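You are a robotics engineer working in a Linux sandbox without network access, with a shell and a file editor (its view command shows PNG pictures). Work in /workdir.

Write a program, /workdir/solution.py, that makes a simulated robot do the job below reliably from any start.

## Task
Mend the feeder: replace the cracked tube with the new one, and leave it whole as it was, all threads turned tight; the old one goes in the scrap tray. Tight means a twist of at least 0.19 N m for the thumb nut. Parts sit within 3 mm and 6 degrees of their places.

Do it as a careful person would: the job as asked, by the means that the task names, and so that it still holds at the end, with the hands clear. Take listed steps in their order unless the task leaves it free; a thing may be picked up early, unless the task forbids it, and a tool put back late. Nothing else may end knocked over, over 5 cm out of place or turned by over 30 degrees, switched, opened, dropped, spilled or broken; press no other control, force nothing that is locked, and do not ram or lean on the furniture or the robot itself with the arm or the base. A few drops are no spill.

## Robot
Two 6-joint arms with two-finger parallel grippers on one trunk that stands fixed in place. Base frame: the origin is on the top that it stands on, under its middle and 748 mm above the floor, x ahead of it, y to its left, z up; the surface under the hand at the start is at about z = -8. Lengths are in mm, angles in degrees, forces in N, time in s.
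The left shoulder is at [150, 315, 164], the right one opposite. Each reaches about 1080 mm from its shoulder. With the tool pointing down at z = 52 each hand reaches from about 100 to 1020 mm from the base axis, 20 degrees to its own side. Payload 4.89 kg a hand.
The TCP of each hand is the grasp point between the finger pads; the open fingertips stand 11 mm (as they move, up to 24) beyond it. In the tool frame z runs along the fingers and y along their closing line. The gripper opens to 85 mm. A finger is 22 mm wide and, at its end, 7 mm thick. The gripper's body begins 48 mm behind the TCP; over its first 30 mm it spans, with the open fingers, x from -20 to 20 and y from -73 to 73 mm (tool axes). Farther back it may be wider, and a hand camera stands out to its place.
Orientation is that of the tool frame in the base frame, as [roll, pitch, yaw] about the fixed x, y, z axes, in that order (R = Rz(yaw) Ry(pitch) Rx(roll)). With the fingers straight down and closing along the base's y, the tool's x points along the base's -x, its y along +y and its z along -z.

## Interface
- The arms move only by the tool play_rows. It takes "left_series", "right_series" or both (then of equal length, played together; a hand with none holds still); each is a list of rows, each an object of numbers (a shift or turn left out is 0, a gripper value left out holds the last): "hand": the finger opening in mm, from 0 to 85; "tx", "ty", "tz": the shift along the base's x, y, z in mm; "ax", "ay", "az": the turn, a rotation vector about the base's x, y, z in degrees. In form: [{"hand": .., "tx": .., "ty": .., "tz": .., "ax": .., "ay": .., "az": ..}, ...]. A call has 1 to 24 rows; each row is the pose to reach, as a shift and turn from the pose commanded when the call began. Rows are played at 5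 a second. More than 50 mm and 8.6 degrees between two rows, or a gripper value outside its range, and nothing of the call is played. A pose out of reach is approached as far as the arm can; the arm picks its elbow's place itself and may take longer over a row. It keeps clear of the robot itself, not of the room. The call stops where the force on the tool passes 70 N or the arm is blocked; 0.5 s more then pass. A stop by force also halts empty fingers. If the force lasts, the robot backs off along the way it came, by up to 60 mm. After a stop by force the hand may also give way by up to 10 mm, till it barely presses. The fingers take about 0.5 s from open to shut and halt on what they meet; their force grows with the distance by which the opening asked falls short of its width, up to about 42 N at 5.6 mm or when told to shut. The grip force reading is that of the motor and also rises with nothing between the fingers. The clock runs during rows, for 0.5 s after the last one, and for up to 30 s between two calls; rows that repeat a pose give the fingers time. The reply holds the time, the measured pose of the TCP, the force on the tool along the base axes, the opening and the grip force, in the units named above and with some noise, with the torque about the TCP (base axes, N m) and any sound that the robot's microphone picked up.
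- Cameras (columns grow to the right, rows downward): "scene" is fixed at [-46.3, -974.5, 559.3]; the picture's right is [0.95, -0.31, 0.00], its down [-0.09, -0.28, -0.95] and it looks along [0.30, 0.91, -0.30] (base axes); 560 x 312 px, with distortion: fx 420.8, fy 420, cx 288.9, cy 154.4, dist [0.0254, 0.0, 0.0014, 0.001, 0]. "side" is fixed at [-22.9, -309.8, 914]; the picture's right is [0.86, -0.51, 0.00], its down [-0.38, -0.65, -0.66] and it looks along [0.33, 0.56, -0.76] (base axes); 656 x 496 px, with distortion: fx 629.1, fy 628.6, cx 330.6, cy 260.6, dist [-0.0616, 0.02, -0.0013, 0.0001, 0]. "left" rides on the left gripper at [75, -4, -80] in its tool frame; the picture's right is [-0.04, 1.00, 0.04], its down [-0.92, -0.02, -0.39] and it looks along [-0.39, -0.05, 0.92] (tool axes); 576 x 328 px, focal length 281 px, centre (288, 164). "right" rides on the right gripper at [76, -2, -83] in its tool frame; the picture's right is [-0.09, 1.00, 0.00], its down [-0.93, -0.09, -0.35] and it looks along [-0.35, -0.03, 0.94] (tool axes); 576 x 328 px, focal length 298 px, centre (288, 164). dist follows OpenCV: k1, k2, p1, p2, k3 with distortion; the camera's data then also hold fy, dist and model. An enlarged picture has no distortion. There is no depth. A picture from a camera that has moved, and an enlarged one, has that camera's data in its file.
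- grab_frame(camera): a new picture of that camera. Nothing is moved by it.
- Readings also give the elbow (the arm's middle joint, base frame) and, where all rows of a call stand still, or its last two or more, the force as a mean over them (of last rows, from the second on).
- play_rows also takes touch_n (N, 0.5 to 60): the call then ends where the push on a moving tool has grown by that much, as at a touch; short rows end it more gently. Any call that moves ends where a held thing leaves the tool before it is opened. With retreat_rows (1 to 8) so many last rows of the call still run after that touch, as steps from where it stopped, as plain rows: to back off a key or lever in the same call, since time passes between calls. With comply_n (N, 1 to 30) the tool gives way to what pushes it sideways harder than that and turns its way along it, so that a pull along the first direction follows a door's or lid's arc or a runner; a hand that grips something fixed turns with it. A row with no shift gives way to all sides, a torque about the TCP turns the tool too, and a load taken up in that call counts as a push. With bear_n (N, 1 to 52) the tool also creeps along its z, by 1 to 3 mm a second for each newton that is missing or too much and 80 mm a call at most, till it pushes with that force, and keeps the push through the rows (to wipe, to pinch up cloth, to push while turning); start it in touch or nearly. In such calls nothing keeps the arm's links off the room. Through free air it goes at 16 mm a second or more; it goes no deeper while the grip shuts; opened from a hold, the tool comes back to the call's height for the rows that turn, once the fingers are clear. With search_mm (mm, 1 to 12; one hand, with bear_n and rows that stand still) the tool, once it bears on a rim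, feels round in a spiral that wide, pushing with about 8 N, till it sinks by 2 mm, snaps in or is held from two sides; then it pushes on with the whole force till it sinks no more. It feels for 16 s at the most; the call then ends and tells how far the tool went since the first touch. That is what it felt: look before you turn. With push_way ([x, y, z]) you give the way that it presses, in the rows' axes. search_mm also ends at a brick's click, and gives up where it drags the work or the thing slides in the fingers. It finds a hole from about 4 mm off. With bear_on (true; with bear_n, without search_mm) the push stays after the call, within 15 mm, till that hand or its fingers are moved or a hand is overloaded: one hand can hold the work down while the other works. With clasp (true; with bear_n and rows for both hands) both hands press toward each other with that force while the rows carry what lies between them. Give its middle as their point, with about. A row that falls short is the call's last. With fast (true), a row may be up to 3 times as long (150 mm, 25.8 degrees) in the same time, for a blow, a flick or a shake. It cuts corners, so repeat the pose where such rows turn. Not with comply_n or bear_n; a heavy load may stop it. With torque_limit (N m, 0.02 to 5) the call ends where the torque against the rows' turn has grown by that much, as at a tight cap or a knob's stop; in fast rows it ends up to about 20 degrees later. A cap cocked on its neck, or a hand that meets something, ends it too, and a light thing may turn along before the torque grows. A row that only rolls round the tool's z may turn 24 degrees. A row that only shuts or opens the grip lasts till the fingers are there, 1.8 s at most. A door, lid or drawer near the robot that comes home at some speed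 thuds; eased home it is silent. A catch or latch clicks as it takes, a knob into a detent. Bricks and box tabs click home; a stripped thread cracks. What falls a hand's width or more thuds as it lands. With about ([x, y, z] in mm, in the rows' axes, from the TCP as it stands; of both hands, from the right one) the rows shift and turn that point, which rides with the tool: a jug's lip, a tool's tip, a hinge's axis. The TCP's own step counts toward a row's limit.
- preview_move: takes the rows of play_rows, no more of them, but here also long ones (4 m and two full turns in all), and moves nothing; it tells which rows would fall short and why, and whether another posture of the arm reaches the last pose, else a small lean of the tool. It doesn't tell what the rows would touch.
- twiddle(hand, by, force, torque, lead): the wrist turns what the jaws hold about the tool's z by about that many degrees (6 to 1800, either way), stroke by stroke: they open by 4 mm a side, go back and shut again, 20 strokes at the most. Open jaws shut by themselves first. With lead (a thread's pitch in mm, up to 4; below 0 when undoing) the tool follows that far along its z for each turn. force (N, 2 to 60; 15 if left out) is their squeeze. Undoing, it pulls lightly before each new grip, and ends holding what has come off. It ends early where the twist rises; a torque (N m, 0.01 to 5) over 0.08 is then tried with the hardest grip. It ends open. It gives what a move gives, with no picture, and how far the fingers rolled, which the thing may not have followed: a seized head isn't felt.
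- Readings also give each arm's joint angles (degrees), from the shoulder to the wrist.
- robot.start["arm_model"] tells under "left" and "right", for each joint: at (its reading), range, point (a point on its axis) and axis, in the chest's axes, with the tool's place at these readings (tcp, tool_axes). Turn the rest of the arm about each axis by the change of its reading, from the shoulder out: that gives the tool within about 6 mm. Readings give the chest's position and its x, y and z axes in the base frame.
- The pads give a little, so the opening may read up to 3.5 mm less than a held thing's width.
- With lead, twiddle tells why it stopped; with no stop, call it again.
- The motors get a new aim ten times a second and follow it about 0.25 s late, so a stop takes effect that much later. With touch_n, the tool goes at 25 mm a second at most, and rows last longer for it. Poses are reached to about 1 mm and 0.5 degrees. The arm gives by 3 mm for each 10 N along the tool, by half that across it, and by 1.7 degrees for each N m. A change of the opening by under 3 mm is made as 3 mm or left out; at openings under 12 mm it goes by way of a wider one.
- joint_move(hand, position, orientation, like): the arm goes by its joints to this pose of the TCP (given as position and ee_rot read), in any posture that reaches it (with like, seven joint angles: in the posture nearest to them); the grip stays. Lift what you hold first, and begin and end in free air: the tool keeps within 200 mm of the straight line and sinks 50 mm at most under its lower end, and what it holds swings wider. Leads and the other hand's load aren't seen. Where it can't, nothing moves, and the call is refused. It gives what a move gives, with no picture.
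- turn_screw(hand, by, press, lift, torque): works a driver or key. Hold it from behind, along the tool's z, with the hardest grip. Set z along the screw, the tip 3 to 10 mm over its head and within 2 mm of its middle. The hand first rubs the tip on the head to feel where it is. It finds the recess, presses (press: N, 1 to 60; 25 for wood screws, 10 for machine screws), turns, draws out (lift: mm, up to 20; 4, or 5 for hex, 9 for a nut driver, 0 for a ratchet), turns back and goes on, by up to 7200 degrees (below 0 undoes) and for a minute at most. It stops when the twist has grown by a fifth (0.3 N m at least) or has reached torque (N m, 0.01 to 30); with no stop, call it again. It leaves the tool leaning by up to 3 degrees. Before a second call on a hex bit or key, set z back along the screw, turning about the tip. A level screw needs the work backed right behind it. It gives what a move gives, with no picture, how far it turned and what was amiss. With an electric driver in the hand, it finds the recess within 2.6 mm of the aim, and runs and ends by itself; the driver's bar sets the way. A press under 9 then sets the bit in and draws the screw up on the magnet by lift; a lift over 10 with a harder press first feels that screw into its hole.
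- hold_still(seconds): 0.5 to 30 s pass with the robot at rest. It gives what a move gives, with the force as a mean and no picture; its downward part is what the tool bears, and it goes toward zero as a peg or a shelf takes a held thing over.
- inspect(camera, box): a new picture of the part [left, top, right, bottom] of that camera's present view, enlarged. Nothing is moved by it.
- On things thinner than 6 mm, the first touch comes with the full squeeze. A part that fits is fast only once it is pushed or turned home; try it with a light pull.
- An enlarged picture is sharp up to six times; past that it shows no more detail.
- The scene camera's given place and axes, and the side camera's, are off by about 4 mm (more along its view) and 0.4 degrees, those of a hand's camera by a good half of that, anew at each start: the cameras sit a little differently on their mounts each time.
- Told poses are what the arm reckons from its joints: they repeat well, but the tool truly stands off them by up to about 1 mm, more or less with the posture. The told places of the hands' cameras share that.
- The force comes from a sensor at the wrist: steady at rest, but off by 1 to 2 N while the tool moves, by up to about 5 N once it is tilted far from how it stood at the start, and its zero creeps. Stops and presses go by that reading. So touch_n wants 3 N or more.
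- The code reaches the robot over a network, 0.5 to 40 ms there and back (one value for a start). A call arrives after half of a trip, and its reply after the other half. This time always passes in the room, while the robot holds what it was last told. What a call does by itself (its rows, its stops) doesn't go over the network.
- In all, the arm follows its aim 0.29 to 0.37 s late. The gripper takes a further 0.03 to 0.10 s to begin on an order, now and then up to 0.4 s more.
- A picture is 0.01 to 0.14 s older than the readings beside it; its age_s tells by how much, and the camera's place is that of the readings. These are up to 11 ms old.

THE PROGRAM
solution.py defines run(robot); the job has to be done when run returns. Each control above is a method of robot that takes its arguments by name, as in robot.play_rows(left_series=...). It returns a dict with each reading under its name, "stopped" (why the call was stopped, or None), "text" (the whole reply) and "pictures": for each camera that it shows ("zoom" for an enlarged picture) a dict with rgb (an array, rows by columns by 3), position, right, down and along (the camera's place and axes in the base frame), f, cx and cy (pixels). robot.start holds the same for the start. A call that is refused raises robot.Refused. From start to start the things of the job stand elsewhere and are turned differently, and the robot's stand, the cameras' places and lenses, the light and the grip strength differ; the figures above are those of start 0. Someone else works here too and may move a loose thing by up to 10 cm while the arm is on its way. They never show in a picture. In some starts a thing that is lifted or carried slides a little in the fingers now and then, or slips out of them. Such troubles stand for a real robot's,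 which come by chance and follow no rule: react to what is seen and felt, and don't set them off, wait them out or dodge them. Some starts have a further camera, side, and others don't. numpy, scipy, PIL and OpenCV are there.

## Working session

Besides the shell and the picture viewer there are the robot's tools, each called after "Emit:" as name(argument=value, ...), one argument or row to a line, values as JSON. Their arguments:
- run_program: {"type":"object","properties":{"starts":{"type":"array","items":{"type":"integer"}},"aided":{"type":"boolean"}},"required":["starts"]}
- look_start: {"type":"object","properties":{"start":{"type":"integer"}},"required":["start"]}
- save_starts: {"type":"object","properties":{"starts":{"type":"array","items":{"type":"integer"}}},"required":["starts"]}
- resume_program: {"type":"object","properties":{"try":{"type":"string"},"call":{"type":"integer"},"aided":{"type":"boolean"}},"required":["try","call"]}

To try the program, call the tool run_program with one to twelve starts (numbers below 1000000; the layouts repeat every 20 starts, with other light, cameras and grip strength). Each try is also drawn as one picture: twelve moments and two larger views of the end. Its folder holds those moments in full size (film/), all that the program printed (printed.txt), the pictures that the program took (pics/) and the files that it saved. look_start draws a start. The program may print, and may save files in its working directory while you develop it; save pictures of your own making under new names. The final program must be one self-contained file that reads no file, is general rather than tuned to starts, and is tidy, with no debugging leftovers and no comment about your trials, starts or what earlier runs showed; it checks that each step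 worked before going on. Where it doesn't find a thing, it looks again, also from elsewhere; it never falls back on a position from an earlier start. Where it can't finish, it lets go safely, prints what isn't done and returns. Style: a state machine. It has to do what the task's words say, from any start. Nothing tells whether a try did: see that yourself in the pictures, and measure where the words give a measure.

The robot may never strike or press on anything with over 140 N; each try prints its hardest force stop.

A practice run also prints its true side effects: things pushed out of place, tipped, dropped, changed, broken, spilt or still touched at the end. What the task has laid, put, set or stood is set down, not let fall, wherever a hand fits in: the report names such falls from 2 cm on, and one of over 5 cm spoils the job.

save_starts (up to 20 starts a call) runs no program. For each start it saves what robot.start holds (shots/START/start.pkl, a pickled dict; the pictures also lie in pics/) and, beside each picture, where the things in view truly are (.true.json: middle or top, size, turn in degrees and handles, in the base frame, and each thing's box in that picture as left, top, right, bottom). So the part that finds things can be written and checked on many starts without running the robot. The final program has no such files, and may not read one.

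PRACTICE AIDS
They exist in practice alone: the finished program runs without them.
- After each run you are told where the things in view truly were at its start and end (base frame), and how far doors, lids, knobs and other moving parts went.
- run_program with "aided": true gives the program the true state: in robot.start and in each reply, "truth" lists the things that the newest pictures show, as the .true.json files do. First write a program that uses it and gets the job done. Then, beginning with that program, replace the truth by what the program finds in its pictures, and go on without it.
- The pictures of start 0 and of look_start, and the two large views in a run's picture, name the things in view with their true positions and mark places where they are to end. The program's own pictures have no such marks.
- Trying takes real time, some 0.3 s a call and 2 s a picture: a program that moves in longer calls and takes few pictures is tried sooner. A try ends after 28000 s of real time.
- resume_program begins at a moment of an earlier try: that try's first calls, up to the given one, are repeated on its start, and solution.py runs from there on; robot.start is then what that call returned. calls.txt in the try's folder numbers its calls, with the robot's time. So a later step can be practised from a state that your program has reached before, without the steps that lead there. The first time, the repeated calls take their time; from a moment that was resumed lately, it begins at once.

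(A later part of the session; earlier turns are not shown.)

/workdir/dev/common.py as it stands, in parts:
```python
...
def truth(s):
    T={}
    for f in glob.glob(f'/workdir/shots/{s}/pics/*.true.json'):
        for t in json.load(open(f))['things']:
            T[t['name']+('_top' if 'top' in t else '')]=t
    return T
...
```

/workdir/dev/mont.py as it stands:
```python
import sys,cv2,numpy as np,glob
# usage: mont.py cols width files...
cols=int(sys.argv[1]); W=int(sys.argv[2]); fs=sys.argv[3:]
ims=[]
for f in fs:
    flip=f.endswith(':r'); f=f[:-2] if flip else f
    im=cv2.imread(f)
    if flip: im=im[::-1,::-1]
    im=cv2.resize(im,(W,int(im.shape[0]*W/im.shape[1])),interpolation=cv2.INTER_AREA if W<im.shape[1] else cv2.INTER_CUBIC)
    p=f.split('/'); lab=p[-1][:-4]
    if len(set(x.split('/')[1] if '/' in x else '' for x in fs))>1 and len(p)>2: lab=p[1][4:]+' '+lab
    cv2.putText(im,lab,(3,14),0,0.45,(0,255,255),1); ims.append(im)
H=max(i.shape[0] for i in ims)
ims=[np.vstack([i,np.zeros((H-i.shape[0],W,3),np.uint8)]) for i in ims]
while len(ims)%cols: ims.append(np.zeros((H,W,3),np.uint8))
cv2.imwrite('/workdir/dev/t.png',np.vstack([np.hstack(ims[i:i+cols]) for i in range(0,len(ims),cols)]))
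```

```bash
cd /workdir && cat dev/src/c_vision.py dev/common.py
```

```text
# -------------------------------------------------------------------- vision

class View:
    """A picture of a hand camera, with the tool's pose and opening when it was taken."""

    def __init__(self, picture, tcp, axes, gap, mount):
        self.picture, self.tcp, self.tool, self.gap = picture, tcp, axes, gap
        self.rgb = np.asarray(picture["rgb"], np.float32) / 255
        self.focal = picture["f"]
        self.centre = np.array([picture["cx"], picture["cy"]]) - 0.5
        self.blurs = {}
        self.remount(mount)

    def remount(self, mount):
        """Correct the camera's told place by a shift and a turn in the tool frame."""
        told = np.array([self.picture[key] for key in ("right", "down", "along")], float)
        self.eye = np.asarray(self.picture["position"], float) + self.tool @ mount[:3]
        self.axes = turn(self.tool @ mount[3:]) @ told.T

    def project(self, points):
        p = (points - self.eye) @ self.axes
        return self.centre + self.focal * p[..., :2] / np.maximum(p[..., 2:], 1.0)

    def inside(self, pixels, border=3):
        return ((pixels > border) & (pixels < np.array(self.rgb.shape[1::-1]) - 1 - border)).all(-1)

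    def pixel_size(self, point):
        return max((point - self.eye) @ self.axes[:, 2], 50.0) / self.focal

    @cached_property
    def free(self):
        """1 where the picture shows the room, 0 where it shows the hand's own fingers."""
        mask = np.ones(self.rgb.shape[:2], np.float32)
        tip, half = fingertip(self.gap), self.gap / 2
        boxes = (((-11.5, 11.5), (half, half + 10), (tip - 40, tip + 0.5)),
                 ((-14, 14), (half, half + 22), (tip - 60, tip - 24)),
                 ((-21, 21), (0, half + 42), (-75, tip - 44)))
        for box, side in product(boxes, (-1, 1)):
            corners = self.project(self.tcp + grid(*box) * [1, side, 1] @ self.tool.T)
            cv2.fillConvexPoly(mask, cv2.convexHull(np.round(corners).astype(np.int32)), 0)
        return cv2.erode(mask, np.ones((5, 5), np.uint8), borderValue=0)

    @cached_property
    def tensor(self):
        """The colour gradient's structure tensor, in units of the picture's grain."""
        image = cv2.GaussianBlur(np.sqrt(self.rgb + 0.02), (0, 0), 0.8)
        gx, gy = cv2.Sobel(image, -1, 1, 0) / 8, cv2.Sobel(image, -1, 0, 1) / 8
        xx, yy, xy = (gx * gx).sum(2), (gy * gy).sum(2), (gx * gy).sum(2)
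        grain = max(4 * np.median(xx + yy), 0.004 ** 2)
        return np.dstack([xx - yy, 2 * xy, xx + yy]) / np.float32(grain)

    @cached_property
    def edge_ways(self):
        """Each pixel's doubled edge direction, of length near 1 on a distinct edge."""
        return self.tensor[..., :2] / (self.tensor[..., 2:] + 1) * self.free[..., None]

    @cached_property
    def tints(self):
        """How much each pixel looks like green plastic, the dark tray or pale paper."""
        smooth = cv2.GaussianBlur(self.rgb, (0, 0), 1.2) + 0.02
        red, green, blue = np.moveaxis(smooth, 2, 0)
        grey = np.clip((smooth.min(2) / smooth.max(2) - 0.5) / 0.15, 0, 1)
        light = smooth.max(2) / np.median(smooth.max(2))
        return {"green": np.clip((green / np.maximum(red, blue) - 1.05) / 0.12, 0, 1) * self.free,
                "dark": grey * np.clip((0.8 - light) / 0.2, 0, 1) * self.free,
                "pale": grey * np.clip((light - 0.7) / 0.2, 0, 1) * self.free}

    def blurred_ways(self, pixels):
        blur = round(float(np.clip(pixels, 1, 4)) * 2) / 2
        if blur not in self.blurs:
            self.blurs[blur] = cv2.GaussianBlur(self.edge_ways, (0, 0), blur)
        return self.blurs[blur]

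    def edges_of(self, thing, others=(), step=3.0):
        """The visible part of a thing's outline: points in its frame, pixels and normals."""
        local, tangents = thing.outline(self.eye, step * self.pixel_size(thing.middle))
        points = thing.place(local)
        pixels = self.project(points)
        along = self.project(thing.place(local + 0.1 * tangents)) - pixels
        shown = self.inside(pixels) & (sample(self.free, pixels) > 0.9)
        for body in (thing, *others):
            shown &= ~body.hides(points, self.eye)
        return local[shown], pixels[shown], unit(along[shown, ::-1] * [1, -1])

    def support(self, thing, others=()):
        """How well the picture's edges bear out a thing's outline, from 0 to 1."""
        _, pixels, normals = self.edges_of(thing, others)
        if len(pixels) < 12:
            return 0.0
        near = pixels[:, None] + normals[:, None] * span(1, 1)[:, None]
        return float((sample(self.edge_ways, near) * doubled(normals)[:, None]).sum(2).max(1).mean())

    def nearest_edges(self, pixels, normals, reach):
        """For outline pixels, the likeliest edge along each normal and its weight."""
        steps = span(reach + 0.5, 0.5)
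        tensor = sample(self.tensor, pixels[:, None] + normals[:, None] * steps[:, None])
        across = (tensor[..., :2] * doubled(normals)[:, None]).sum(2)
        strength = np.sqrt(np.maximum(2.5 * across - 1.5 * tensor[..., 2], 0))
        before, here, after = strength[:, :-2], strength[:, 1:-1], strength[:, 2:]
        merit = ((here >= before) & (here > after)) * here / (here + 2)
        best = (merit * np.exp(-0.7 * (steps[1:-1] / reach) ** 2)).argmax(1)
        pick = np.arange(len(pixels)), best
        bend = np.minimum(before[pick] + after[pick] - 2 * here[pick], -1e-6)
        offset = steps[1:-1][best] + np.clip(0.25 * (before[pick] - after[pick]) / bend, -0.25, 0.25)
        return pixels + normals * offset[:, None], merit[pick]


def doubled(normals):
    x, y = normals[..., 0], normals[..., 1]
    return np.stack([x * x - y * y, 2 * x * y], -1)


def sample(image, pixels):
    """The image's values at an array of pixels, and 0 outside of it."""
    flat = pixels.reshape(-1, 2).astype(np.float32)
    padded = np.zeros((len(flat) // 1024 + 1, 1024, 2), np.float32)
    padded.reshape(-1, 2)[:len(flat)] = flat
    values = cv2.remap(image, padded, None, cv2.INTER_LINEAR).reshape(-1, *image.shape[2:])
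    return values[:len(flat)].reshape(pixels.shape[:-1] + image.shape[2:])


def sweep(views, thing, shifts, others=(), slack=1.0):
    """How well a thing matches the views at each of many shifts, give or take slack mm."""
    total = np.zeros(len(shifts))
    for view in views:
        local, _, normals = view.edges_of(thing, others)
        if len(local) < 12:
            continue
        stride = len(local) // 80 + 1
        points, normals = thing.place(local[::stride]), normals[::stride]
        pixels = view.project(points + shifts[:, None])
        found = sample(view.blurred_ways(slack / view.pixel_size(thing.middle)), pixels)
        total += np.einsum("mnk,nk->m", found, doubled(normals)) / len(points)
        if thing.shape.tint:
            middle = pixels.mean(1, keepdims=True)
            within, around = (sample(view.tints[thing.shape.tint], middle + size * (pixels - middle)).mean(1)
                              for size in (0.85, 1.25))
            total += 0.5 * (within - around)
    return total / len(views)


def fit(views, model, start, spread, others=(), reaches=(4, 2.5, 1.5), prior=None):
    """Fit model(x), a list of things, to the views' edges; x is expected near the prior."""
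    x, spread = np.array(start, float), np.array(spread, float)
    prior = x.copy() if prior is None else np.array(prior, float)
    for reach in reaches:
        things, matches = model(x), []
        for view, (index, thing) in product(views, enumerate(things)):
            local, pixels, normals = view.edges_of(thing, [*others, *things[:index], *things[index + 1:]])
            matches.append((view, index, local, normals, *view.nearest_edges(pixels, normals, reach)))
        merit = np.concatenate([match[-1] for match in matches])

        def misses(values):
            placed = model(values)
            return np.concatenate([((view.project(placed[index].place(local)) - found) * normals).sum(1)
                                   for view, index, local, normals, found, _ in matches])

        miss = misses(x)
        slopes = np.stack([(misses(x + nudge) - miss) * 100 for nudge in np.diag(spread / 100)], 1)
        step = np.zeros(len(x))
        for _ in range(5):
            weight = merit / (1 + ((miss + slopes @ step) / (0.35 * reach)) ** 2) ** 2
            step = -np.linalg.solve(slopes.T * weight @ slopes + np.eye(len(x)),
                                    slopes.T @ (weight * miss) + (x - prior) / spread)
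        x = x + step * spread
    return x


def refine(views, thing, shift, rotation=(0, 0, 0), growth=0.0, others=(), reaches=(4, 2.5, 1.5)):
    """A thing fitted to the views, free by about that much shift, rotation and growth."""
    spread = np.r_[shift, rotation, growth]
    loose = np.flatnonzero(spread)

    def model(values):
        x = np.zeros(7)
        x[loose] = values
        return [replace(thing.moved(x[:3], x[3:6]), scale=thing.scale + x[6])]

    return model(fit(views, model, np.zeros(len(loose)), spread[loose], others, reaches))[0]


def level_shifts(half, step):
    return grid(span(half, step), span(half, step), [0])


def best_match(views, guesses, shifts, others=(), slack=1.0):
    """The score and the placing of the guess that, shifted, matches the views best."""
    scores = np.array([sweep(views, guess, shifts, others, slack) for guess in guesses])
    which, where = np.unravel_index(scores.argmax(), scores.shape)
    return scores.max(), guesses[which].moved(shifts[where])


def search(views, guesses, area, step, others=()):
    """The likeliest placings in an area (x0, x1, y0, y1) of guesses that stand at x = y = 0."""
    tile = 120.0
    centres = grid(*(np.arange(low + tile / 2, high + tile / 2, tile) for low, high in (area[:2], area[2:])), [0])
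    shifts = level_shifts(tile / 2, step)
    matches = [best_match(views, [guess.moved(centre) for guess in guesses], shifts, others, step / 2)
               for centre in centres]
    found = []
    for _, thing in sorted(matches, key=lambda match: -match[0]):
        if all(level_distance(thing.middle, other.middle) > 25 for other in found):
            found.append(thing)
    return found


def support(views, thing, others=()):
    return float(np.mean([view.support(thing, others) for view in views]))


import json,glob,pickle,numpy as np
def truth(s):
    T={}
    for f in glob.glob(f'/workdir/shots/{s}/pics/*.true.json'):
        for t in json.load(open(f))['things']:
            T[t['name']+('_top' if 'top' in t else '')]=t
    return T
def start(s): return pickle.load(open(f'/workdir/shots/{s}/start.pkl','rb'))
import cv2,types,sys
def load_src(upto='z'):
    m=types.ModuleType('sol'); sys.modules['sol']=m
    src=''.join(open(f).read() for f in sorted(glob.glob('/workdir/dev/src/*.py')) if f.split('/')[-1][0]<=upto)
    open('/workdir/dev/_sol.py','w').write(src)
    exec(compile(src,'/workdir/dev/_sol.py','exec'),m.__dict__); return m
def overlay(v,things,k=2,others=(),crop=None,label=''):
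    im=cv2.resize((v.rgb*255).astype(np.uint8),None,fx=k,fy=k,interpolation=cv2.INTER_CUBIC)[...,::-1].copy()
    allp=[]
    for i,t in enumerate(things):
        _,px,_=v.edges_of(t,[*others,*things[:i],*things[i+1:]],step=4)
        for p in px: cv2.circle(im,tuple(np.round(((p+.5)*k-.5)*16).astype(int)),12,(255,0,255),-1,cv2.LINE_AA,4)
        allp+=list(px)
    if crop and allp:
        a=np.array(allp); c=(a.min(0)+a.max(0))/2*k; h=(a.max(0)-a.min(0)).max()*k/2+crop
        im=cv2.getRectSubPix(im,(int(2*h),int(2*h)),tuple(map(float,c)))
    im=im[::-1,::-1].copy()
    return im,label
def sheet(ims,cols,W,out='/workdir/dev/t.png'):
    o=[]
    for im,lab in ims:
        im=cv2.resize(im,(W,int(im.shape[0]*W/im.shape[1])),interpolation=cv2.INTER_AREA if W<im.shape[1] else cv2.INTER_CUBIC)
        cv2.putText(im,lab,(3,14),0,0.45,(0,0,0),3);cv2.putText(im,lab,(3,14),0,0.45,(0,255,255),1); o.append(im)
    H=max(i.shape[0] for i in o)
    o=[np.vstack([i,np.zeros((H-i.shape[0],W,3),np.uint8)]) for i in o]
    while len(o)%cols: o.append(np.zeros((H,W,3),np.uint8))
    cv2.imwrite(out,np.vstack([np.hstack(o[i:i+cols]) for i in range(0,len(o),cols)]))
```

```bash
cd /workdir && cat dev/src/e_arm.py dev/src/f_plan.py
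```

```text
# ---------------------------------------------------------------------- arms

UPPER_ARM, FOREARM, WRIST, HAND = 425.0, 392.0, 100.0, 242.0
SHOULDER_OFFSET, FOREARM_OFFSET, WRIST_OFFSET = 138.0, 7.0, 134.0
ROLL_LIMIT, ELBOW_LIMITS = 168.0, (20.0, 160.0)
MAST = np.array([(0, 0, 25, 68), (0, 0, 90, 62), (-70, 0, 105, 42), (40, 0, 100, 38)]
                + [(-0.3 * rise, 0, 120 + rise, 36) for rise in range(0, 900, 45)], float)


def chain(a, b, radius, count):
    """Balls (x, y, z, radius) along the links from a to b."""
    centres = a[:, None] + (b - a)[:, None] * np.linspace(0, 1, count)[:, None]
    return np.concatenate([centres, np.full(centres.shape[:2] + (1,), float(radius))], -1)


def carried(balls, poses):
    """Balls given in the tool frame, at each of the poses."""
    centres = poses[:, None, :3] + np.einsum("nij,kj->nki", tool_axes(poses), balls[:, :3])
    return np.concatenate([centres, np.broadcast_to(balls[:, 3:], centres.shape[:2] + (1,))], -1)


def ball_gap(a, b):
    """The least gap between two sets of balls, for each pose."""
    between = np.linalg.norm(a[:, :, None, :3] - b[:, None, :, :3], axis=-1)
    return (between - a[:, :, None, 3] - b[:, None, :, 3]).min((1, 2))


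def gripper_balls(gap):
    tip, half = fingertip(gap), gap / 2
    finger = [(x, half + 4, tip - back, 6.5) for x in (-6, 6) for back in (5, 16)]
    finger += [(0, half + 9, tip - 32, 14), (0, half + 16, tip - 52, 20), (0, half / 2 + 34, -62, 22)]
    body = [(0, 0, -72, 26), (0, 0, -105, 42), (-45, 0, -105, 28), (52, 0, -112, 16), (82, 0, -96, 26)]
    return np.array(finger + [(x, -y, z, r) for x, y, z, r in finger] + body, float)


class Arm:
    """One arm: where its links are at a tool pose, its readings, and its plain moves."""

    def __init__(self, robot, side):
        self.robot, self.side = robot, side
        self.base = np.add(robot.start["arm_model"][side]["point"][0], robot.start["chest position"])
        self.inward = -np.sign(self.base[1])
        self.mount = np.zeros(6)
        self.calibrated = False
        self.least_gap = None
        self.read(robot.start)
        self.aim, self.aim_axes = self.tcp, self.axes
        picture = robot.start["pictures"][side]
        self.camera = {key: np.asarray(picture[key]) @ self.axes for key in ("right", "down", "along")}
        self.camera_place = (picture["position"] - self.tcp) @ self.axes
        self.lens = picture
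        self.pitch = np.degrees(np.arctan2(-self.camera["along"][0], self.camera["along"][2]))
        self.rest_pose = np.array([310, -230 * self.inward, 670, 0, 10 - self.pitch])

    def posture(self, poses):
        """The links as balls (near the base, middle, wrist), the roll, and the joints' slack."""
        axes = tool_axes(poses)
        tool_x, tool_z = axes[..., 0], axes[..., 2]
        wrist = poses[:, :3] - HAND * tool_z
        reach = level_distance(wrist, self.base)
        pan = bearing(wrist - self.base) - self.inward * np.degrees(
            np.arcsin(np.minimum(WRIST_OFFSET / reach, 1)))
        ahead, aside = heading(pan), heading(pan + 90 * self.inward)
        hinge = unit(np.cross(tool_z, aside)) * self.inward
        knuckle = wrist - WRIST * hinge
        end = knuckle - WRIST_OFFSET * aside
        length = np.linalg.norm(end - self.base, axis=1)
        bend = np.arccos(np.clip((length ** 2 - UPPER_ARM ** 2 - FOREARM ** 2) / (2 * UPPER_ARM * FOREARM), -1, 1))
        lean = (np.arctan2(((end - self.base) * ahead).sum(1), end[:, 2] - self.base[2])
                - np.arctan2(FOREARM * np.sin(bend), UPPER_ARM + FOREARM * np.cos(bend)))[:, None]
        base = np.tile(self.base, (len(poses), 1))
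        elbow = base + UPPER_ARM * (ahead * np.sin(lean) + UP * np.cos(lean))
        roll = np.degrees(np.arctan2((np.cross(tool_x, hinge) * tool_z).sum(1), -(tool_x * hinge).sum(1)))
        slack = np.min([ROLL_LIMIT - np.abs(roll), np.degrees(bend) - ELBOW_LIMITS[0],
                        ELBOW_LIMITS[1] - np.degrees(bend), reach - 1.5 * WRIST_OFFSET], 0)
        near = [chain(base - 130 * UP, base, 70, 3), chain(base, base + 160 * aside, 62, 4),
                chain(base + SHOULDER_OFFSET * aside, elbow + SHOULDER_OFFSET * aside, 54, 10)]
        middle = [chain(elbow + 150 * aside, elbow + FOREARM_OFFSET * aside, 60, 3),
                  chain(elbow + FOREARM_OFFSET * aside, end + FOREARM_OFFSET * aside, 44, 9)]
        far = [chain(end - 15 * aside, knuckle, 46, 4), chain(knuckle - 22 * hinge, wrist, 46, 4),
               chain(wrist - 22 * tool_z, wrist + 110 * tool_z, 44, 4)]
        return [np.concatenate(links, 1) for links in (near, middle, far)], pan, roll, slack

    def balls(self, pose):
        links = self.posture(pose[None])[0] + [carried(gripper_balls(85), pose[None])]
        return np.concatenate(links, 1)[0]

    def unwound(self, poses):
        """The same poses, with the yaws that the wrist reaches without passing its stop."""
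        _, pan, roll, _ = self.posture(poses)
        poses = poses.copy()
        poses[:, 3] = pan - roll + wrap(poses[:, 3] - pan + roll)
        return poses

    def read(self, reply):
        own = {key[len(self.side) + 1:]: value for key, value in reply.items() if key.startswith(self.side)}
        self.tcp = np.array(own["position"], float)
        self.axes = Rotation.from_euler("xyz", own["ee_rot"], degrees=True).as_matrix()
        self.gap = own["finger_gap"]
        self.force = np.array(own.get("mean force", own["contact_force"]), float)
        self.twist = own["moment"][2]
        yaw = bearing(self.axes[:, 1]) - 90
        tilt = np.degrees(np.arctan2(self.axes[:, 2] @ heading(yaw), -self.axes[2, 2]))
        self.pose = self.unwound(np.array([[*self.tcp, yaw, tilt]]))[0]

    def play(self, poses, gap=None, **options):
        """Play poses as rows, or with None stand still. Returns why the call stopped, if it did."""
        rows = []
        for pose in poses:
            values = np.zeros(6)
            if pose is not None:
                spin = Rotation.from_matrix(tool_axes(pose) @ self.aim_axes.T).as_rotvec(degrees=True)
                values = np.r_[pose[:3] - self.aim, spin]
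            rows.append(values)
        return self.play_shifts(rows, gap, **options)

    def play_shifts(self, shifts, gap=None, **options):
        rows = [dict(zip(("tx", "ty", "tz", "ax", "ay", "az"), map(float, shift))) for shift in shifts]
        if gap is not None:
            rows[0]["hand"] = float(np.clip(gap, 0, 85))
        reply = self.robot.play_rows(**{self.side + "_series": rows}, **options)
        self.read(reply)
        self.aim, self.aim_axes = self.aim + shifts[-1][:3], turn(shifts[-1][3:]) @ self.aim_axes
        trust = 1.0 if reply["stopped"] or np.linalg.norm(self.tcp - self.aim) > 2 else 0.25
        lag = Rotation.from_matrix(self.axes @ self.aim_axes.T).as_rotvec(degrees=True)
        self.aim, self.aim_axes = self.aim + trust * (self.tcp - self.aim), turn(trust * lag) @ self.aim_axes
        if self.least_gap is not None and self.gap < self.least_gap:
            self.least_gap = None
            raise Slipped("the part slipped out of the fingers")
        return reply["stopped"]

    def move(self, goal, step=40.0, gap=None, **options):
        """Go straight to a pose. Returns whether a touch that was asked for ended the move."""
        poses = between(self.pose, goal, step, 7.5)[1:]
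        for first in range(0, len(poses), 20):
            stopped = self.play(poses[first:first + 20], gap, **options)
            if stopped and "touch_n" not in options:
                raise Trouble(f"the {self.side} arm was held up: {stopped}")
            if stopped:
                return True
        if np.linalg.norm(self.tcp - goal[:3]) > 10:
            raise Trouble(f"the {self.side} arm fell short of its goal")
        return False

    def feel(self, goal, step=5.0, force=6.0):
        return self.move(goal, step, touch_n=force)

    def settle(self, goal):
        """Go to a pose, and correct until the tool stands right over it."""
        for _ in range(4):
            self.move(goal, 10)
            if level_distance(self.tcp, goal) < 0.45:
                break

    def set_gap(self, gap):
        self.least_gap = None
        self.play([None, None], gap)

    def rest(self):
        self.play([None] * 3)

    def view(self, points=None):
        """A new picture, enlarged round the points if any are given."""
        if points is not None:
            told = {key: self.axes @ axis for key, axis in self.camera.items()}
            told["position"] = self.tcp + self.axes @ self.camera_place
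            whole = View({**self.lens, **told}, self.tcp, self.axes, self.gap, self.mount)
            pixels = np.clip(whole.project(points), 0, whole.rgb.shape[1::-1])
            if np.ptp(pixels, axis=0).min() > 16:
                box = [int(value) for value in (*pixels.min(0), *pixels.max(0))]
                picture = self.robot.inspect(camera=self.side, box=box)["pictures"]["zoom"]
                return View(picture, self.tcp, self.axes, self.gap, self.mount)
        picture = self.robot.grab_frame(camera=self.side)["pictures"][self.side]
        return View(picture, self.tcp, self.axes, self.gap, self.mount)


def between(a, b, step, turn_step):
    count = max(np.linalg.norm((b - a)[:3]) / step, np.linalg.norm((b - a)[3:]) / turn_step, 1)
    return np.linspace(a, b, int(np.ceil(count)) + 1)


# ------------------------------------------------------------------ planning

MARGIN = 5.0
STAND_OFF = 70.0
YAWS = np.arange(0, 360, 10.0)


def backed_off(poses, distance=STAND_OFF):
    poses = poses.copy()
    poses[..., :3] -= distance * tool_axes(poses)[..., 2]
    return poses


def poses_holding(point, place, yaws, tilt):
    """Tool poses that bring a point of the tool frame to a place."""
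    poses = np.zeros((len(yaws), 5))
    poses[:, 3], poses[:, 4] = yaws, tilt
    poses[:, :3] = place - tool_axes(poses) @ point
    return poses


def standing_poses(held, place, yaws):
    """Tool poses that stand a held part upright with its foot at a place."""
    axis = held.axes[:, 2]
    return poses_holding(held.at, place, yaws, np.degrees(np.arctan2(-axis[0], -axis[2])))


def grip_width(part):
    return part.shape.width * part.scale


def opening(part):
    return min(grip_width(part) + 22, 85)


def grip_poses(part):
    """Tool poses that grip a standing part."""
    yaws = YAWS
    if part.shape.bars:
        yaws = bearing(part.axes[:, 0]) + grid((0, 180), span(40, 10)).sum(1)
    lowest = np.array([11 * np.sign(part.shape.tilt), 0, fingertip(grip_width(part))])
    return poses_holding(lowest, part.point(part.shape.grip), yaws, part.shape.tilt)


class Room:
    """What is known to stand on the table, and the room that it leaves to the arms."""

    def __init__(self, arms):
        self.arms = arms
        self.things = {}
        self.table = 0.0

    def others(self, *names):
        return [thing for name, thing in self.things.items() if name not in names]

    def distance(self, balls, skip=()):
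        """The least gap between balls and the things, for each pose."""
        centres, radii = balls[..., :3], balls[..., 3]
        gaps = [thing.distance(centres) for thing in self.others(*skip)]
        work_depth = max(thing.at[0] for thing in self.others("leaflet")) + 110
        gaps.append(np.maximum(max(work_depth, 400) - centres[..., 0], centres[..., 2] - 210))
        gaps.append(self.things["leaflet"].at[0] + 170 - centres[..., 0])
        return (np.min(gaps, 0) - radii).min(1)

    def clearance(self, arm, poses, gap, held=None, skip=()):
        """The free room round an arm at each pose; its hand may come near the things in skip."""
        (near, middle, far), _, _, slack = arm.posture(poses)
        hand = carried(np.concatenate([gripper_balls(gap)] + ([held.balls()] if held else [])), poses)
        links = np.concatenate([near[:, 3:], middle, far], 1)
        other = next(other for other in self.arms if other is not arm)
        fixed = np.concatenate([MAST, other.balls(other.rest_pose)])[None]
        return np.min([self.distance(hand, skip), self.distance(links) - 8, 3 * slack + MARGIN,
                       ball_gap(np.concatenate([links, hand], 1), fixed) - 15,
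                       ball_gap(np.concatenate([far[:, 4:], hand], 1), near) - 15], 0)

    def best_pose(self, arm, stages, gap, held=None, skip=(), extra_cost=0.0):
        """Of several ways through the same stages (arrays of poses), the first pose of the best."""
        stages = [arm.unwound(poses) for poses in stages]
        room = np.min([self.clearance(arm, poses, gap, held, skip) for poses in stages], 0)
        cost = 0.08 * np.abs(stages[0][:, 3] - arm.pose[3]) - np.minimum(room, 25) + extra_cost
        cost[room < MARGIN] = np.inf
        return stages[0][cost.argmin()] if np.isfinite(cost.min()) else None

    def route(self, arm, goal, gap, held=None):
        """The corners of a free way from the arm's pose to a goal."""
        start = arm.pose
        needed = min(15, self.clearance(arm, np.array([start, goal]), gap, held).min() - 1)
        top = max(start[2], goal[2])
        outward = np.r_[unit(((start + goal) / 2 - np.r_[arm.base, 0, 0])[:2]), 0, 0, 0]
        ways = [[goal]] + [[at_height(start, top + rise), at_height(goal, top + rise), goal]
                           for rise in (0, 50, 110, 200)]
        for rise, swerve in product((0, 110, 200, 320), (0, 90, -90, 180)):
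            first, last = at_height(start, min(top + rise, 680)), at_height(goal, min(top + rise, 680))
            ways.append([first, (first + last) / 2 * [1, 1, 1, 1, 0] + swerve * outward, last, goal])
        for z in (330, 420, 520):
            ways.append([at_height(start, z), at_height(goal, z), goal])
            ways.append([at_height(start, z), at_height(arm.rest_pose, z) + [80, 0, 0, 0, 0], at_height(goal, z), goal])
        for way in ways:
            if all(self.clearance(arm, between(a, b, 15, 5), gap, held).min() >= needed
                   for a, b in zip([start] + way, way)):
                return [b for a, b in zip([start] + way, way) if np.abs(b - a).max() > 1]
        raise Trouble("no free way was found for the arm")

    def free_spots(self, part):
        """Places on the bare table where a part can be put by, the best first."""
        leaflet, dish = self.things["leaflet"], self.things["dish"]
        feet = [leaflet.place(np.array([0, y, 0])) for y in (-200, 200)]
        feet += [arm.base for arm in self.arms] + [thing.at for thing in self.others()]
        table = cv2.convexHull(np.float32(feet)[:, :2].copy())
        spots = grid(np.arange(110, 480, 15), span(400, 15), [self.table])
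        spots = spots[[cv2.pointPolygonTest(table, tuple(spot[:2]), True) > 30 for spot in spots]]
        room = np.min([thing.distance(spots + 10 * UP) for thing in self.others()]
                      + [level_distance(spots, arm.base) - 130 for arm in self.arms]
                      + [level_distance(spots, MAST[0]) - 80], 0) - part.shape.radius * part.scale
        cost = 0.2 * level_distance(spots, dish.at) - np.minimum(room, 25 if part.name == "roof" else 55)
        return [spots[index] for index in np.argsort(cost) if room[index] > 12]
```

View /workdir/start0/pics/000_side.png

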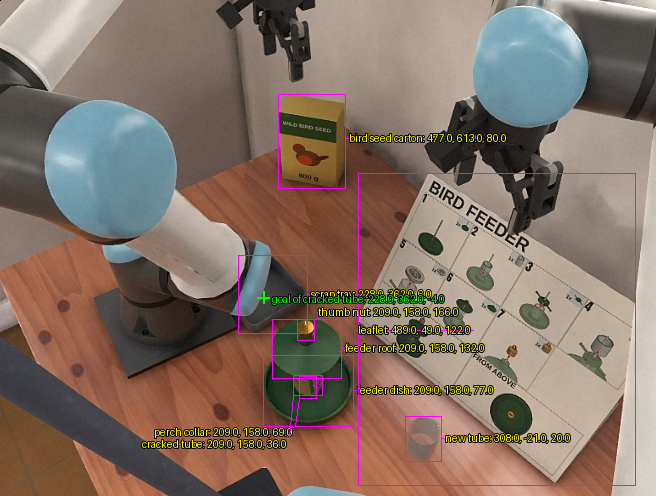

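```bash
cd /workdir && cat dev/lib0.py dev/g1.py && ls runs/009_start20 runs/009_start20/pics && python3 -c "
import pickle
t=pickle.load(open('runs/009_start20/truth.pkl','rb'))
print(t)
" && nproc
```

```text
import numpy as np, pickle, cv2
from scipy.spatial.transform import Rotation as Rot
def rpy(a): return Rot.from_euler('xyz',a,degrees=True).as_matrix()
def down(yaw=0,tilt=0):
    return Rot.from_euler('z',yaw,degrees=True).as_matrix()@Rot.from_euler('y',-tilt,degrees=True).as_matrix()@np.diag([-1.,1,-1])
class B:
    def __init__(s,robot):
        s.r=robot; s.last=dict(robot.start); s.n=0; s.log=[]
    def up(s,rep):
        s.last.update(rep); return rep
    def pose(s,h): return np.array(s.last[h+'_position'],float), rpy(s.last[h+'_ee_rot'])
    def move(s,h,p=None,R=None,hand=None,step=40,astep=8,**kw):
        p0,R0=s.pose(h)
        p=p0 if p is None else np.array(p,float); R=R0 if R is None else R
        rv=Rot.from_matrix(R@R0.T).as_rotvec(degrees=True); d=p-p0
        n=int(max(1,np.ceil(np.linalg.norm(d)/step),np.ceil(np.linalg.norm(rv)/astep)))
        done=0
        while done<n:
            k=min(24,n-done); rows=[]
            for i in range(1,k+1):
                row=dict(zip(['tx','ty','tz','ax','ay','az'],map(float,np.r_[d*i/n,rv*i/n])))
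                if hand is not None: row['hand']=hand
                rows.append(row)
            rep=s.up(s.r.play_rows(**{h+'_series':rows},**kw)); done+=k
            if rep['stopped']: print('STOP',rep['stopped'][:70]); break
        return rep
    def snap(s,cam,name,box=None):
        rep=s.r.grab_frame(camera=cam) if box is None else s.r.inspect(camera=cam,box=[int(b) for b in box])
        pic=list(rep['pictures'].values())[0]
        pickle.dump(dict(pic=pic,truth=rep.get('truth')),open(name+'.pkl','wb'))
        cv2.imwrite(name+'.png',pic['rgb'][...,::-1])
        s.rep=rep
        return pic
def proj(pic,P):
    d=np.asarray(P,float)-pic['position']; z=d@pic['along']
    return np.stack([pic['cx']+pic['f']*(d@pic['right'])/z,pic['cy']+pic['f']*(d@pic['down'])/z],-1)
def brief(rep,h='right'):
    print(' ; '.join(l.replace(h+'_','') for l in rep['text'].split('\n') if not l.startswith(('left_' if h=='right' else 'right_','chest',h+'_elbow',h+' joints',h+'_joint'))),'| stopped',rep['stopped'])
def tr(b,*names):
    for t in b.rep['truth']:
        if any(n in t['name'] for n in names) and 'centre' in t: print('   T',t['name'],t['centre'],t['yaw'],t['tilt'],t['foot_top_z'])
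def mount(b):
    pic=b.snap('right','m0'); p,R=b.pose('right')
    b.cam=dict(p=R.T@(pic['position']-p),r=R.T@pic['right'],d=R.T@pic['down'],a=R.T@pic['along'],f=pic['f'])
def zoom(b,name,P,mm):
    p,R=b.pose('right')
    s=b.cam
    pic=dict(position=p+R@s['p'],right=R@s['r'],down=R@s['d'],along=R@s['a'],f=s['f'],cx=288,cy=164)
    u,v=proj(pic,P); h=mm*s['f']/((np.array(P)-pic['position'])@pic['along'])
    return b.snap('right',name,[max(0,u-h*1.756),max(0,v-h),min(576,u+h*1.756),min(328,v+h)])
def sb(rep,tag=''):
    print(tag,rep['clock'],rep['right_position'],rep['right_ee_rot'],'F',rep.get('right_mean force',rep['right_contact_force']),'M',rep['right_moment'],'g',rep['right_finger_gap'],rep['right_finger_force'],rep.get('heard',''),(rep['stopped'] or '')[:70])
    return rep
from common import *
import time
S=load_src(); np.set_printoptions(precision=2,suppress=True,linewidth=150)
def V(s,n,m=np.zeros(6)):
    d=pickle.load(open(f'/workdir/runs/007_start{s}/{n}.pkl','rb')); return S.View(d['pic'],d['p'],d['R'],d['gap'],m)
ORD=['dish','cracked tube','collar','short tube','ring','roof','nut']
def cal(s):
    T=truth(s); X,Y=T['feeder dish']['centre'][:2]; z0=T['feeder dish']['foot_top_z'][0]; sc=T['feeder dish']['size'][2]/171
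    vs=[V(s,f'a{i}') for i in range(5)]
    def stack(x,names=ORD,yaw=T['perch collar']['yaw']): return [S.Body(n,np.array([x[0],x[1],x[2]+S.SHAPES[n].seat*x[3]]),S.turn([0,0,yaw]),x[3]) for n in names]
    def model(x):
        for v in vs: v.remount(x[4:])
        return stack(x)
    t=time.time()
    x=S.fit(vs,model,[X,Y,z0,sc,0,0,0,0,0,0],[10,10,10,.1,2,2,3,.3,.3,.3],reaches=(8,6,4,2.5,1.5))
    print(s,x,[X,Y,z0,sc],time.time()-t)
    model(x)
    return x,vs,stack
if __name__=='__main__':
    ims=[]
    for s in (12,6,9):
        x,vs,stack=cal(s)
        if s==12:
            ims+=[overlay(vs[i],stack(x),3,crop=20) for i in (1,4)]
            ims+=[overlay(V(s,n,x[4:]),stack(x,ORD[:k],-79),3,crop=20) for n,k in (('r_',5),('s_',4),('c2',3),('c0',3))]
    sheet(ims,3,640)
runs/009_start20:
calls.txt
film
film.png
pics
printed.txt
solution.py
survey.pkl
truth.pkl

runs/009_start20/pics:
000_left.json
000_left.png
000_right.json
000_right.png
000_scene.json
000_scene.png
000_side.json
000_side.png
006_right.json
006_right.png
007_zoom.json
007_zoom.png
008_left.json
008_left.png
009_zoom.json
009_zoom.png
{'feeder dish': {'name': 'feeder dish', 'centre': [209.0, 158.0, 77.0], 'size': [145.0, 142.0, 171.0], 'yaw': -110.0, 'tilt': 0, 'foot_top_z': [-8.0, 163.0]}, 'new tube': {'name': 'new tube', 'centre': [308.0, -21.0, 20.0], 'size': [48.0, 47.0, 56.0], 'yaw': 160.0, 'tilt': 0, 'foot_top_z': [-8.0, 48.0]}, 'perch collar': {'name': 'perch collar', 'centre': [209.0, 158.0, 69.0], 'size': [119.0, 52.0, 21.0], 'yaw': -110.0, 'tilt': 0, 'foot_top_z': [59.0, 79.0]}, 'short tube': {'name': 'short tube', 'centre': [209.0, 158.0, 93.0], 'size': [48.0, 47.0, 39.0], 'yaw': -110.0, 'tilt': 0, 'foot_top_z': [74.0, 113.0]}, 'feeder roof': {'name': 'feeder roof', 'centre': [209.0, 158.0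, 132.0], 'size': [104.0, 104.0, 39.0], 'yaw': -110.0, 'tilt': 0, 'foot_top_z': [113.0, 152.0]}, 'thumb nut': {'name': 'thumb nut', 'centre': [209.0, 158.0, 166.0], 'size': [24.0, 24.0, 28.0], 'yaw': -110.0, 'tilt': 0, 'foot_top_z': [152.0, 180.0]}, 'cracked tube': {'name': 'cracked tube', 'centre': [209.0, 158.0, 36.0], 'size': [48.0, 47.0, 56.0], 'yaw': -110.0, 'tilt': 0, 'foot_top_z': [9.0, 64.0]}, 'leaflet': {'name': 'leaflet', 'centre': [489.0, 49.0, 122.0], 'size': [413.0, 189.0, 261.0], 'yaw': -77.0, 'tilt': 0, 'foot_top_z': [-8.0, 253.0]}, 'bird seed carton': {'name': 'bird seed carton', 'centre': [477.0, 613.0, 80.0], 'size': [121.0, 64.0, 177.0], 'yaw': -46.0, 'tilt': 0, 'foot_top_z': [-8.0, 168.0]}}
2
```

```bash
cd /workdir/dev && python3 -c "
from common import *
for s in range(20):
    T=truth(s)
    g=lambda n,k='centre': T[n][k] if n in T else None
    print(s,'dish',g('feeder dish')[:2],g('feeder dish','foot_top_z'),'crk',g('cracked tube','foot_top_z'),'new',g('new tube'),g('new tube','size'),'tray',T['scrap tray_top']['top'],T['scrap tray_top']['size'],T['scrap tray_top'].get('yaw'),'leaf',g('leaflet')[:2],g('leaflet','yaw'),g('leaflet','size'),'cart',g('bird seed carton'))
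"; cd /workdir && python3 dev/mont.py 4 500 $(for s in 20 22 24 25 26 27; do echo runs/009_start$s/pics/007_zoom.png:r runs/009_start$s/pics/009_zoom.png:r; done); tail -25 solution.py
```

```text
0 dish [209.0, 158.0] [-8.0, 163.0] crk [8.0, 64.0] new [308.0, -21.0, 20.0] [48.0, 47.0, 56.0] tray [228.0, 362.0, -4.0] [108.0, 108.0] -82.0 leaf [489.0, 49.0] -77.0 [413.0, 189.0, 261.0] cart [477.0, 613.0, 80.0]
1 dish [215.0, 56.0] [-8.0, 163.0] crk [8.0, 64.0] new [372.0, 28.0, 20.0] [48.0, 47.0, 56.0] tray [336.0, 388.0, -5.0] [113.0, 113.0] -113.0 leaf [554.0, 138.0] -94.0 [411.0, 189.0, 260.0] cart [621.0, 558.0, 87.0]
2 dish [188.0, 71.0] [-2.0, 169.0] crk [14.0, 70.0] new [95.0, -111.0, 26.0] [48.0, 47.0, 56.0] tray [231.0, 313.0, 2.0] [121.0, 121.0] -85.0 leaf [498.0, -67.0] -85.0 [417.0, 191.0, 264.0] cart [509.0, 544.0, 58.0]
3 dish [350.0, -131.0] [0.0, 174.0] crk [17.0, 74.0] new [390.0, -275.0, 28.0] [49.0, 47.0, 57.0] tray [347.0, 152.0, 4.0] [108.0, 108.0] -83.0 leaf [600.0, -175.0] -100.0 [440.0, 202.0, 278.0] cart [637.0, 333.0, 93.0]
4 dish [233.0, 80.0] [-1.0, 185.0] crk [17.0, 78.0] new [269.0, -98.0, 29.0] [52.0, 51.0, 61.0] tray [362.0, 292.0, 3.0] [122.0, 122.0] -90.0 leaf [522.0, -90.0] -94.0 [418.0, 192.0, 264.0] cart [697.0, 491.0, 86.0]
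5 dish [303.0, -107.0] [-9.0, 180.0] crk [10.0, 71.0] new [273.0, -274.0, 22.0] [53.0, 51.0, 62.0] tray [247.0, 201.0, -5.0] [117.0, 117.0] -65.0 leaf [567.0, 29.0] -80.0 [441.0, 202.0, 279.0] cart None
6 dish [305.0, 54.0] [-2.0, 194.0] crk [17.0, 81.0] new [291.0, -103.0, 30.0] [55.0, 53.0, 64.0] tray [351.0, 295.0, 2.0] [114.0, 114.0] -104.0 leaf [570.0, 53.0] -80.0 [401.0, 184.0, 253.0] cart [603.0, 427.0, 61.0]
7 dish [232.0, -166.0] [-6.0, 167.0] crk [11.0, 68.0] new [18.0, -237.0, 22.0] [48.0, 47.0, 57.0] tray [307.0, 130.0, -2.0] [109.0, 109.0] -112.0 leaf [470.0, -133.0] -110.0 [448.0, 205.0, 283.0] cart [604.0, 234.0, 78.0]
8 dish [253.0, 155.0] [-4.0, 178.0] crk [14.0, 73.0] new [208.0, -33.0, 25.0] [51.0, 49.0, 59.0] tray [346.0, 361.0, 0.0] [125.0, 125.0] -102.0 leaf [520.0, -46.0] -108.0 [396.0, 182.0, 250.0] cart [713.0, 507.0, 88.0]
9 dish [272.0, -60.0] [-7.0, 163.0] crk [10.0, 66.0] new [192.0, -200.0, 21.0] [47.0, 46.0, 56.0] tray [351.0, 146.0, -3.0] [108.0, 108.0] -81.0 leaf [616.0, -84.0] -80.0 [445.0, 204.0, 281.0] cart None
10 dish [185.0, 264.0] [-4.0, 168.0] crk [13.0, 70.0] new [183.0, 24.0, 24.0] [48.0, 47.0, 56.0] tray [265.0, 467.0, 1.0] [124.0, 124.0] -97.0 leaf [516.0, 112.0] -94.0 [448.0, 205.0, 283.0] cart None
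11 dish [346.0, -65.0] [-2.0, 179.0] crk [15.0, 75.0] new [246.0, -275.0, 27.0] [51.0, 49.0, 59.0] tray [279.0, 198.0, 2.0] [116.0, 116.0] -72.0 leaf [568.0, 64.0] -73.0 [441.0, 202.0, 278.0] cart None
12 dish [303.0, -14.0] [-2.0, 172.0] crk [15.0, 72.0] new [280.0, -199.0, 26.0] [49.0, 47.0, 57.0] tray [273.0, 330.0, 2.0] [124.0, 124.0] -82.0 leaf [554.0, 57.0] -94.0 [444.0, 204.0, 280.0] cart [628.0, 501.0, 82.0]
13 dish [225.0, 90.0] [-6.0, 165.0] crk [11.0, 67.0] new [372.0, 34.0, 22.0] [48.0, 46.0, 56.0] tray [341.0, 359.0, -2.0] [114.0, 114.0] -114.0 leaf [578.0, 54.0] -90.0 [419.0, 192.0, 264.0] cart [625.0, 542.0, 89.0]
14 dish [319.0, 84.0] [-8.0, 180.0] crk [10.0, 72.0] new [251.0, -93.0, 23.0] [52.0, 51.0, 61.0] tray [337.0, 336.0, -4.0] [124.0, 124.0] -74.0 leaf [599.0, 157.0] -82.0 [452.0, 207.0, 286.0] cart [626.0, 619.0, 89.0]
15 dish [302.0, 149.0] [-8.0, 164.0] crk [8.0, 65.0] new [229.0, -25.0, 20.0] [48.0, 47.0, 56.0] tray [318.0, 486.0, -4.0] [120.0, 120.0] -104.0 leaf [572.0, 164.0] -92.0 [432.0, 198.0, 273.0] cart [564.0, 654.0, 78.0]
16 dish [277.0, 120.0] [0.0, 189.0] crk [18.0, 80.0] new [258.0, -85.0, 31.0] [53.0, 52.0, 62.0] tray [294.0, 406.0, 4.0] [121.0, 121.0] -73.0 leaf [568.0, 198.0] -84.0 [432.0, 198.0, 273.0] cart [566.0, 656.0, 94.0]
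17 dish [251.0, -163.0] [-4.0, 177.0] crk [14.0, 73.0] new [92.0, -212.0, 25.0] [51.0, 49.0, 59.0] tray [357.0, 131.0, 0.0] [117.0, 117.0] -74.0 leaf [570.0, -223.0] -84.0 [415.0, 190.0, 262.0] cart None
18 dish [218.0, 151.0] [-6.0, 187.0] crk [13.0, 76.0] new [210.0, -50.0, 26.0] [54.0, 52.0, 63.0] tray [284.0, 377.0, -2.0] [120.0, 120.0] -81.0 leaf [517.0, 161.0] -87.0 [432.0, 198.0, 273.0] cart [563.0, 525.0, 58.0]
19 dish [298.0, -19.0] [-5.0, 172.0] crk [12.0, 70.0] new [352.0, -344.0, 24.0] [50.0, 48.0, 58.0] tray [252.0, 199.0, -1.0] [117.0, 117.0] -83.0 leaf [551.0, -142.0] -84.0 [453.0, 208.0, 286.0] cart [542.0, 383.0, 85.0]
        feet = [leaflet.place(np.array([0, y, 0])) for y in (-200, 200)]
        feet += [arm.base for arm in self.arms] + [thing.at for thing in self.others()]
        table = cv2.convexHull(np.float32(feet)[:, :2].copy())
        spots = grid(np.arange(110, 480, 15), span(400, 15), [self.table])
        spots = spots[[cv2.pointPolygonTest(table, tuple(spot[:2]), True) > 30 for spot in spots]]
        room = np.min([thing.distance(spots + 10 * UP) for thing in self.others()]
                      + [level_distance(spots, arm.base) - 130 for arm in self.arms]
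                      + [level_distance(spots, MAST[0]) - 80], 0) - part.shape.radius * part.scale
        cost = 0.2 * level_distance(spots, dish.at) - np.minimum(room, 25 if part.name == "roof" else 55)
        return [spots[index] for index in np.argsort(cost) if room[index] > 12]


import pickle
def run(robot):
    arms=[Arm(robot,s) for s in('right','left')]
    for a in arms:
        a.move(a.pose+[-25,0,max(0,430-a.pose[2]),0,0]); 
    for a in arms: a.move(a.rest_pose)
    out={}
    for a in arms:
        for n,pts in (('full',None),('area',grid((-20,500),(-450,560),(0,)))):
            v=a.view(pts); out[a.side,n]=(v.picture,v.tcp,v.tool,v.gap)
    pickle.dump(out,open('survey.pkl','wb'))
    T=robot.start['truth']+robot.hold_still(seconds=0.5)['truth']
    pickle.dump({t['name']:t for t in T if 'centre' in t},open('truth.pkl','wb'))
```

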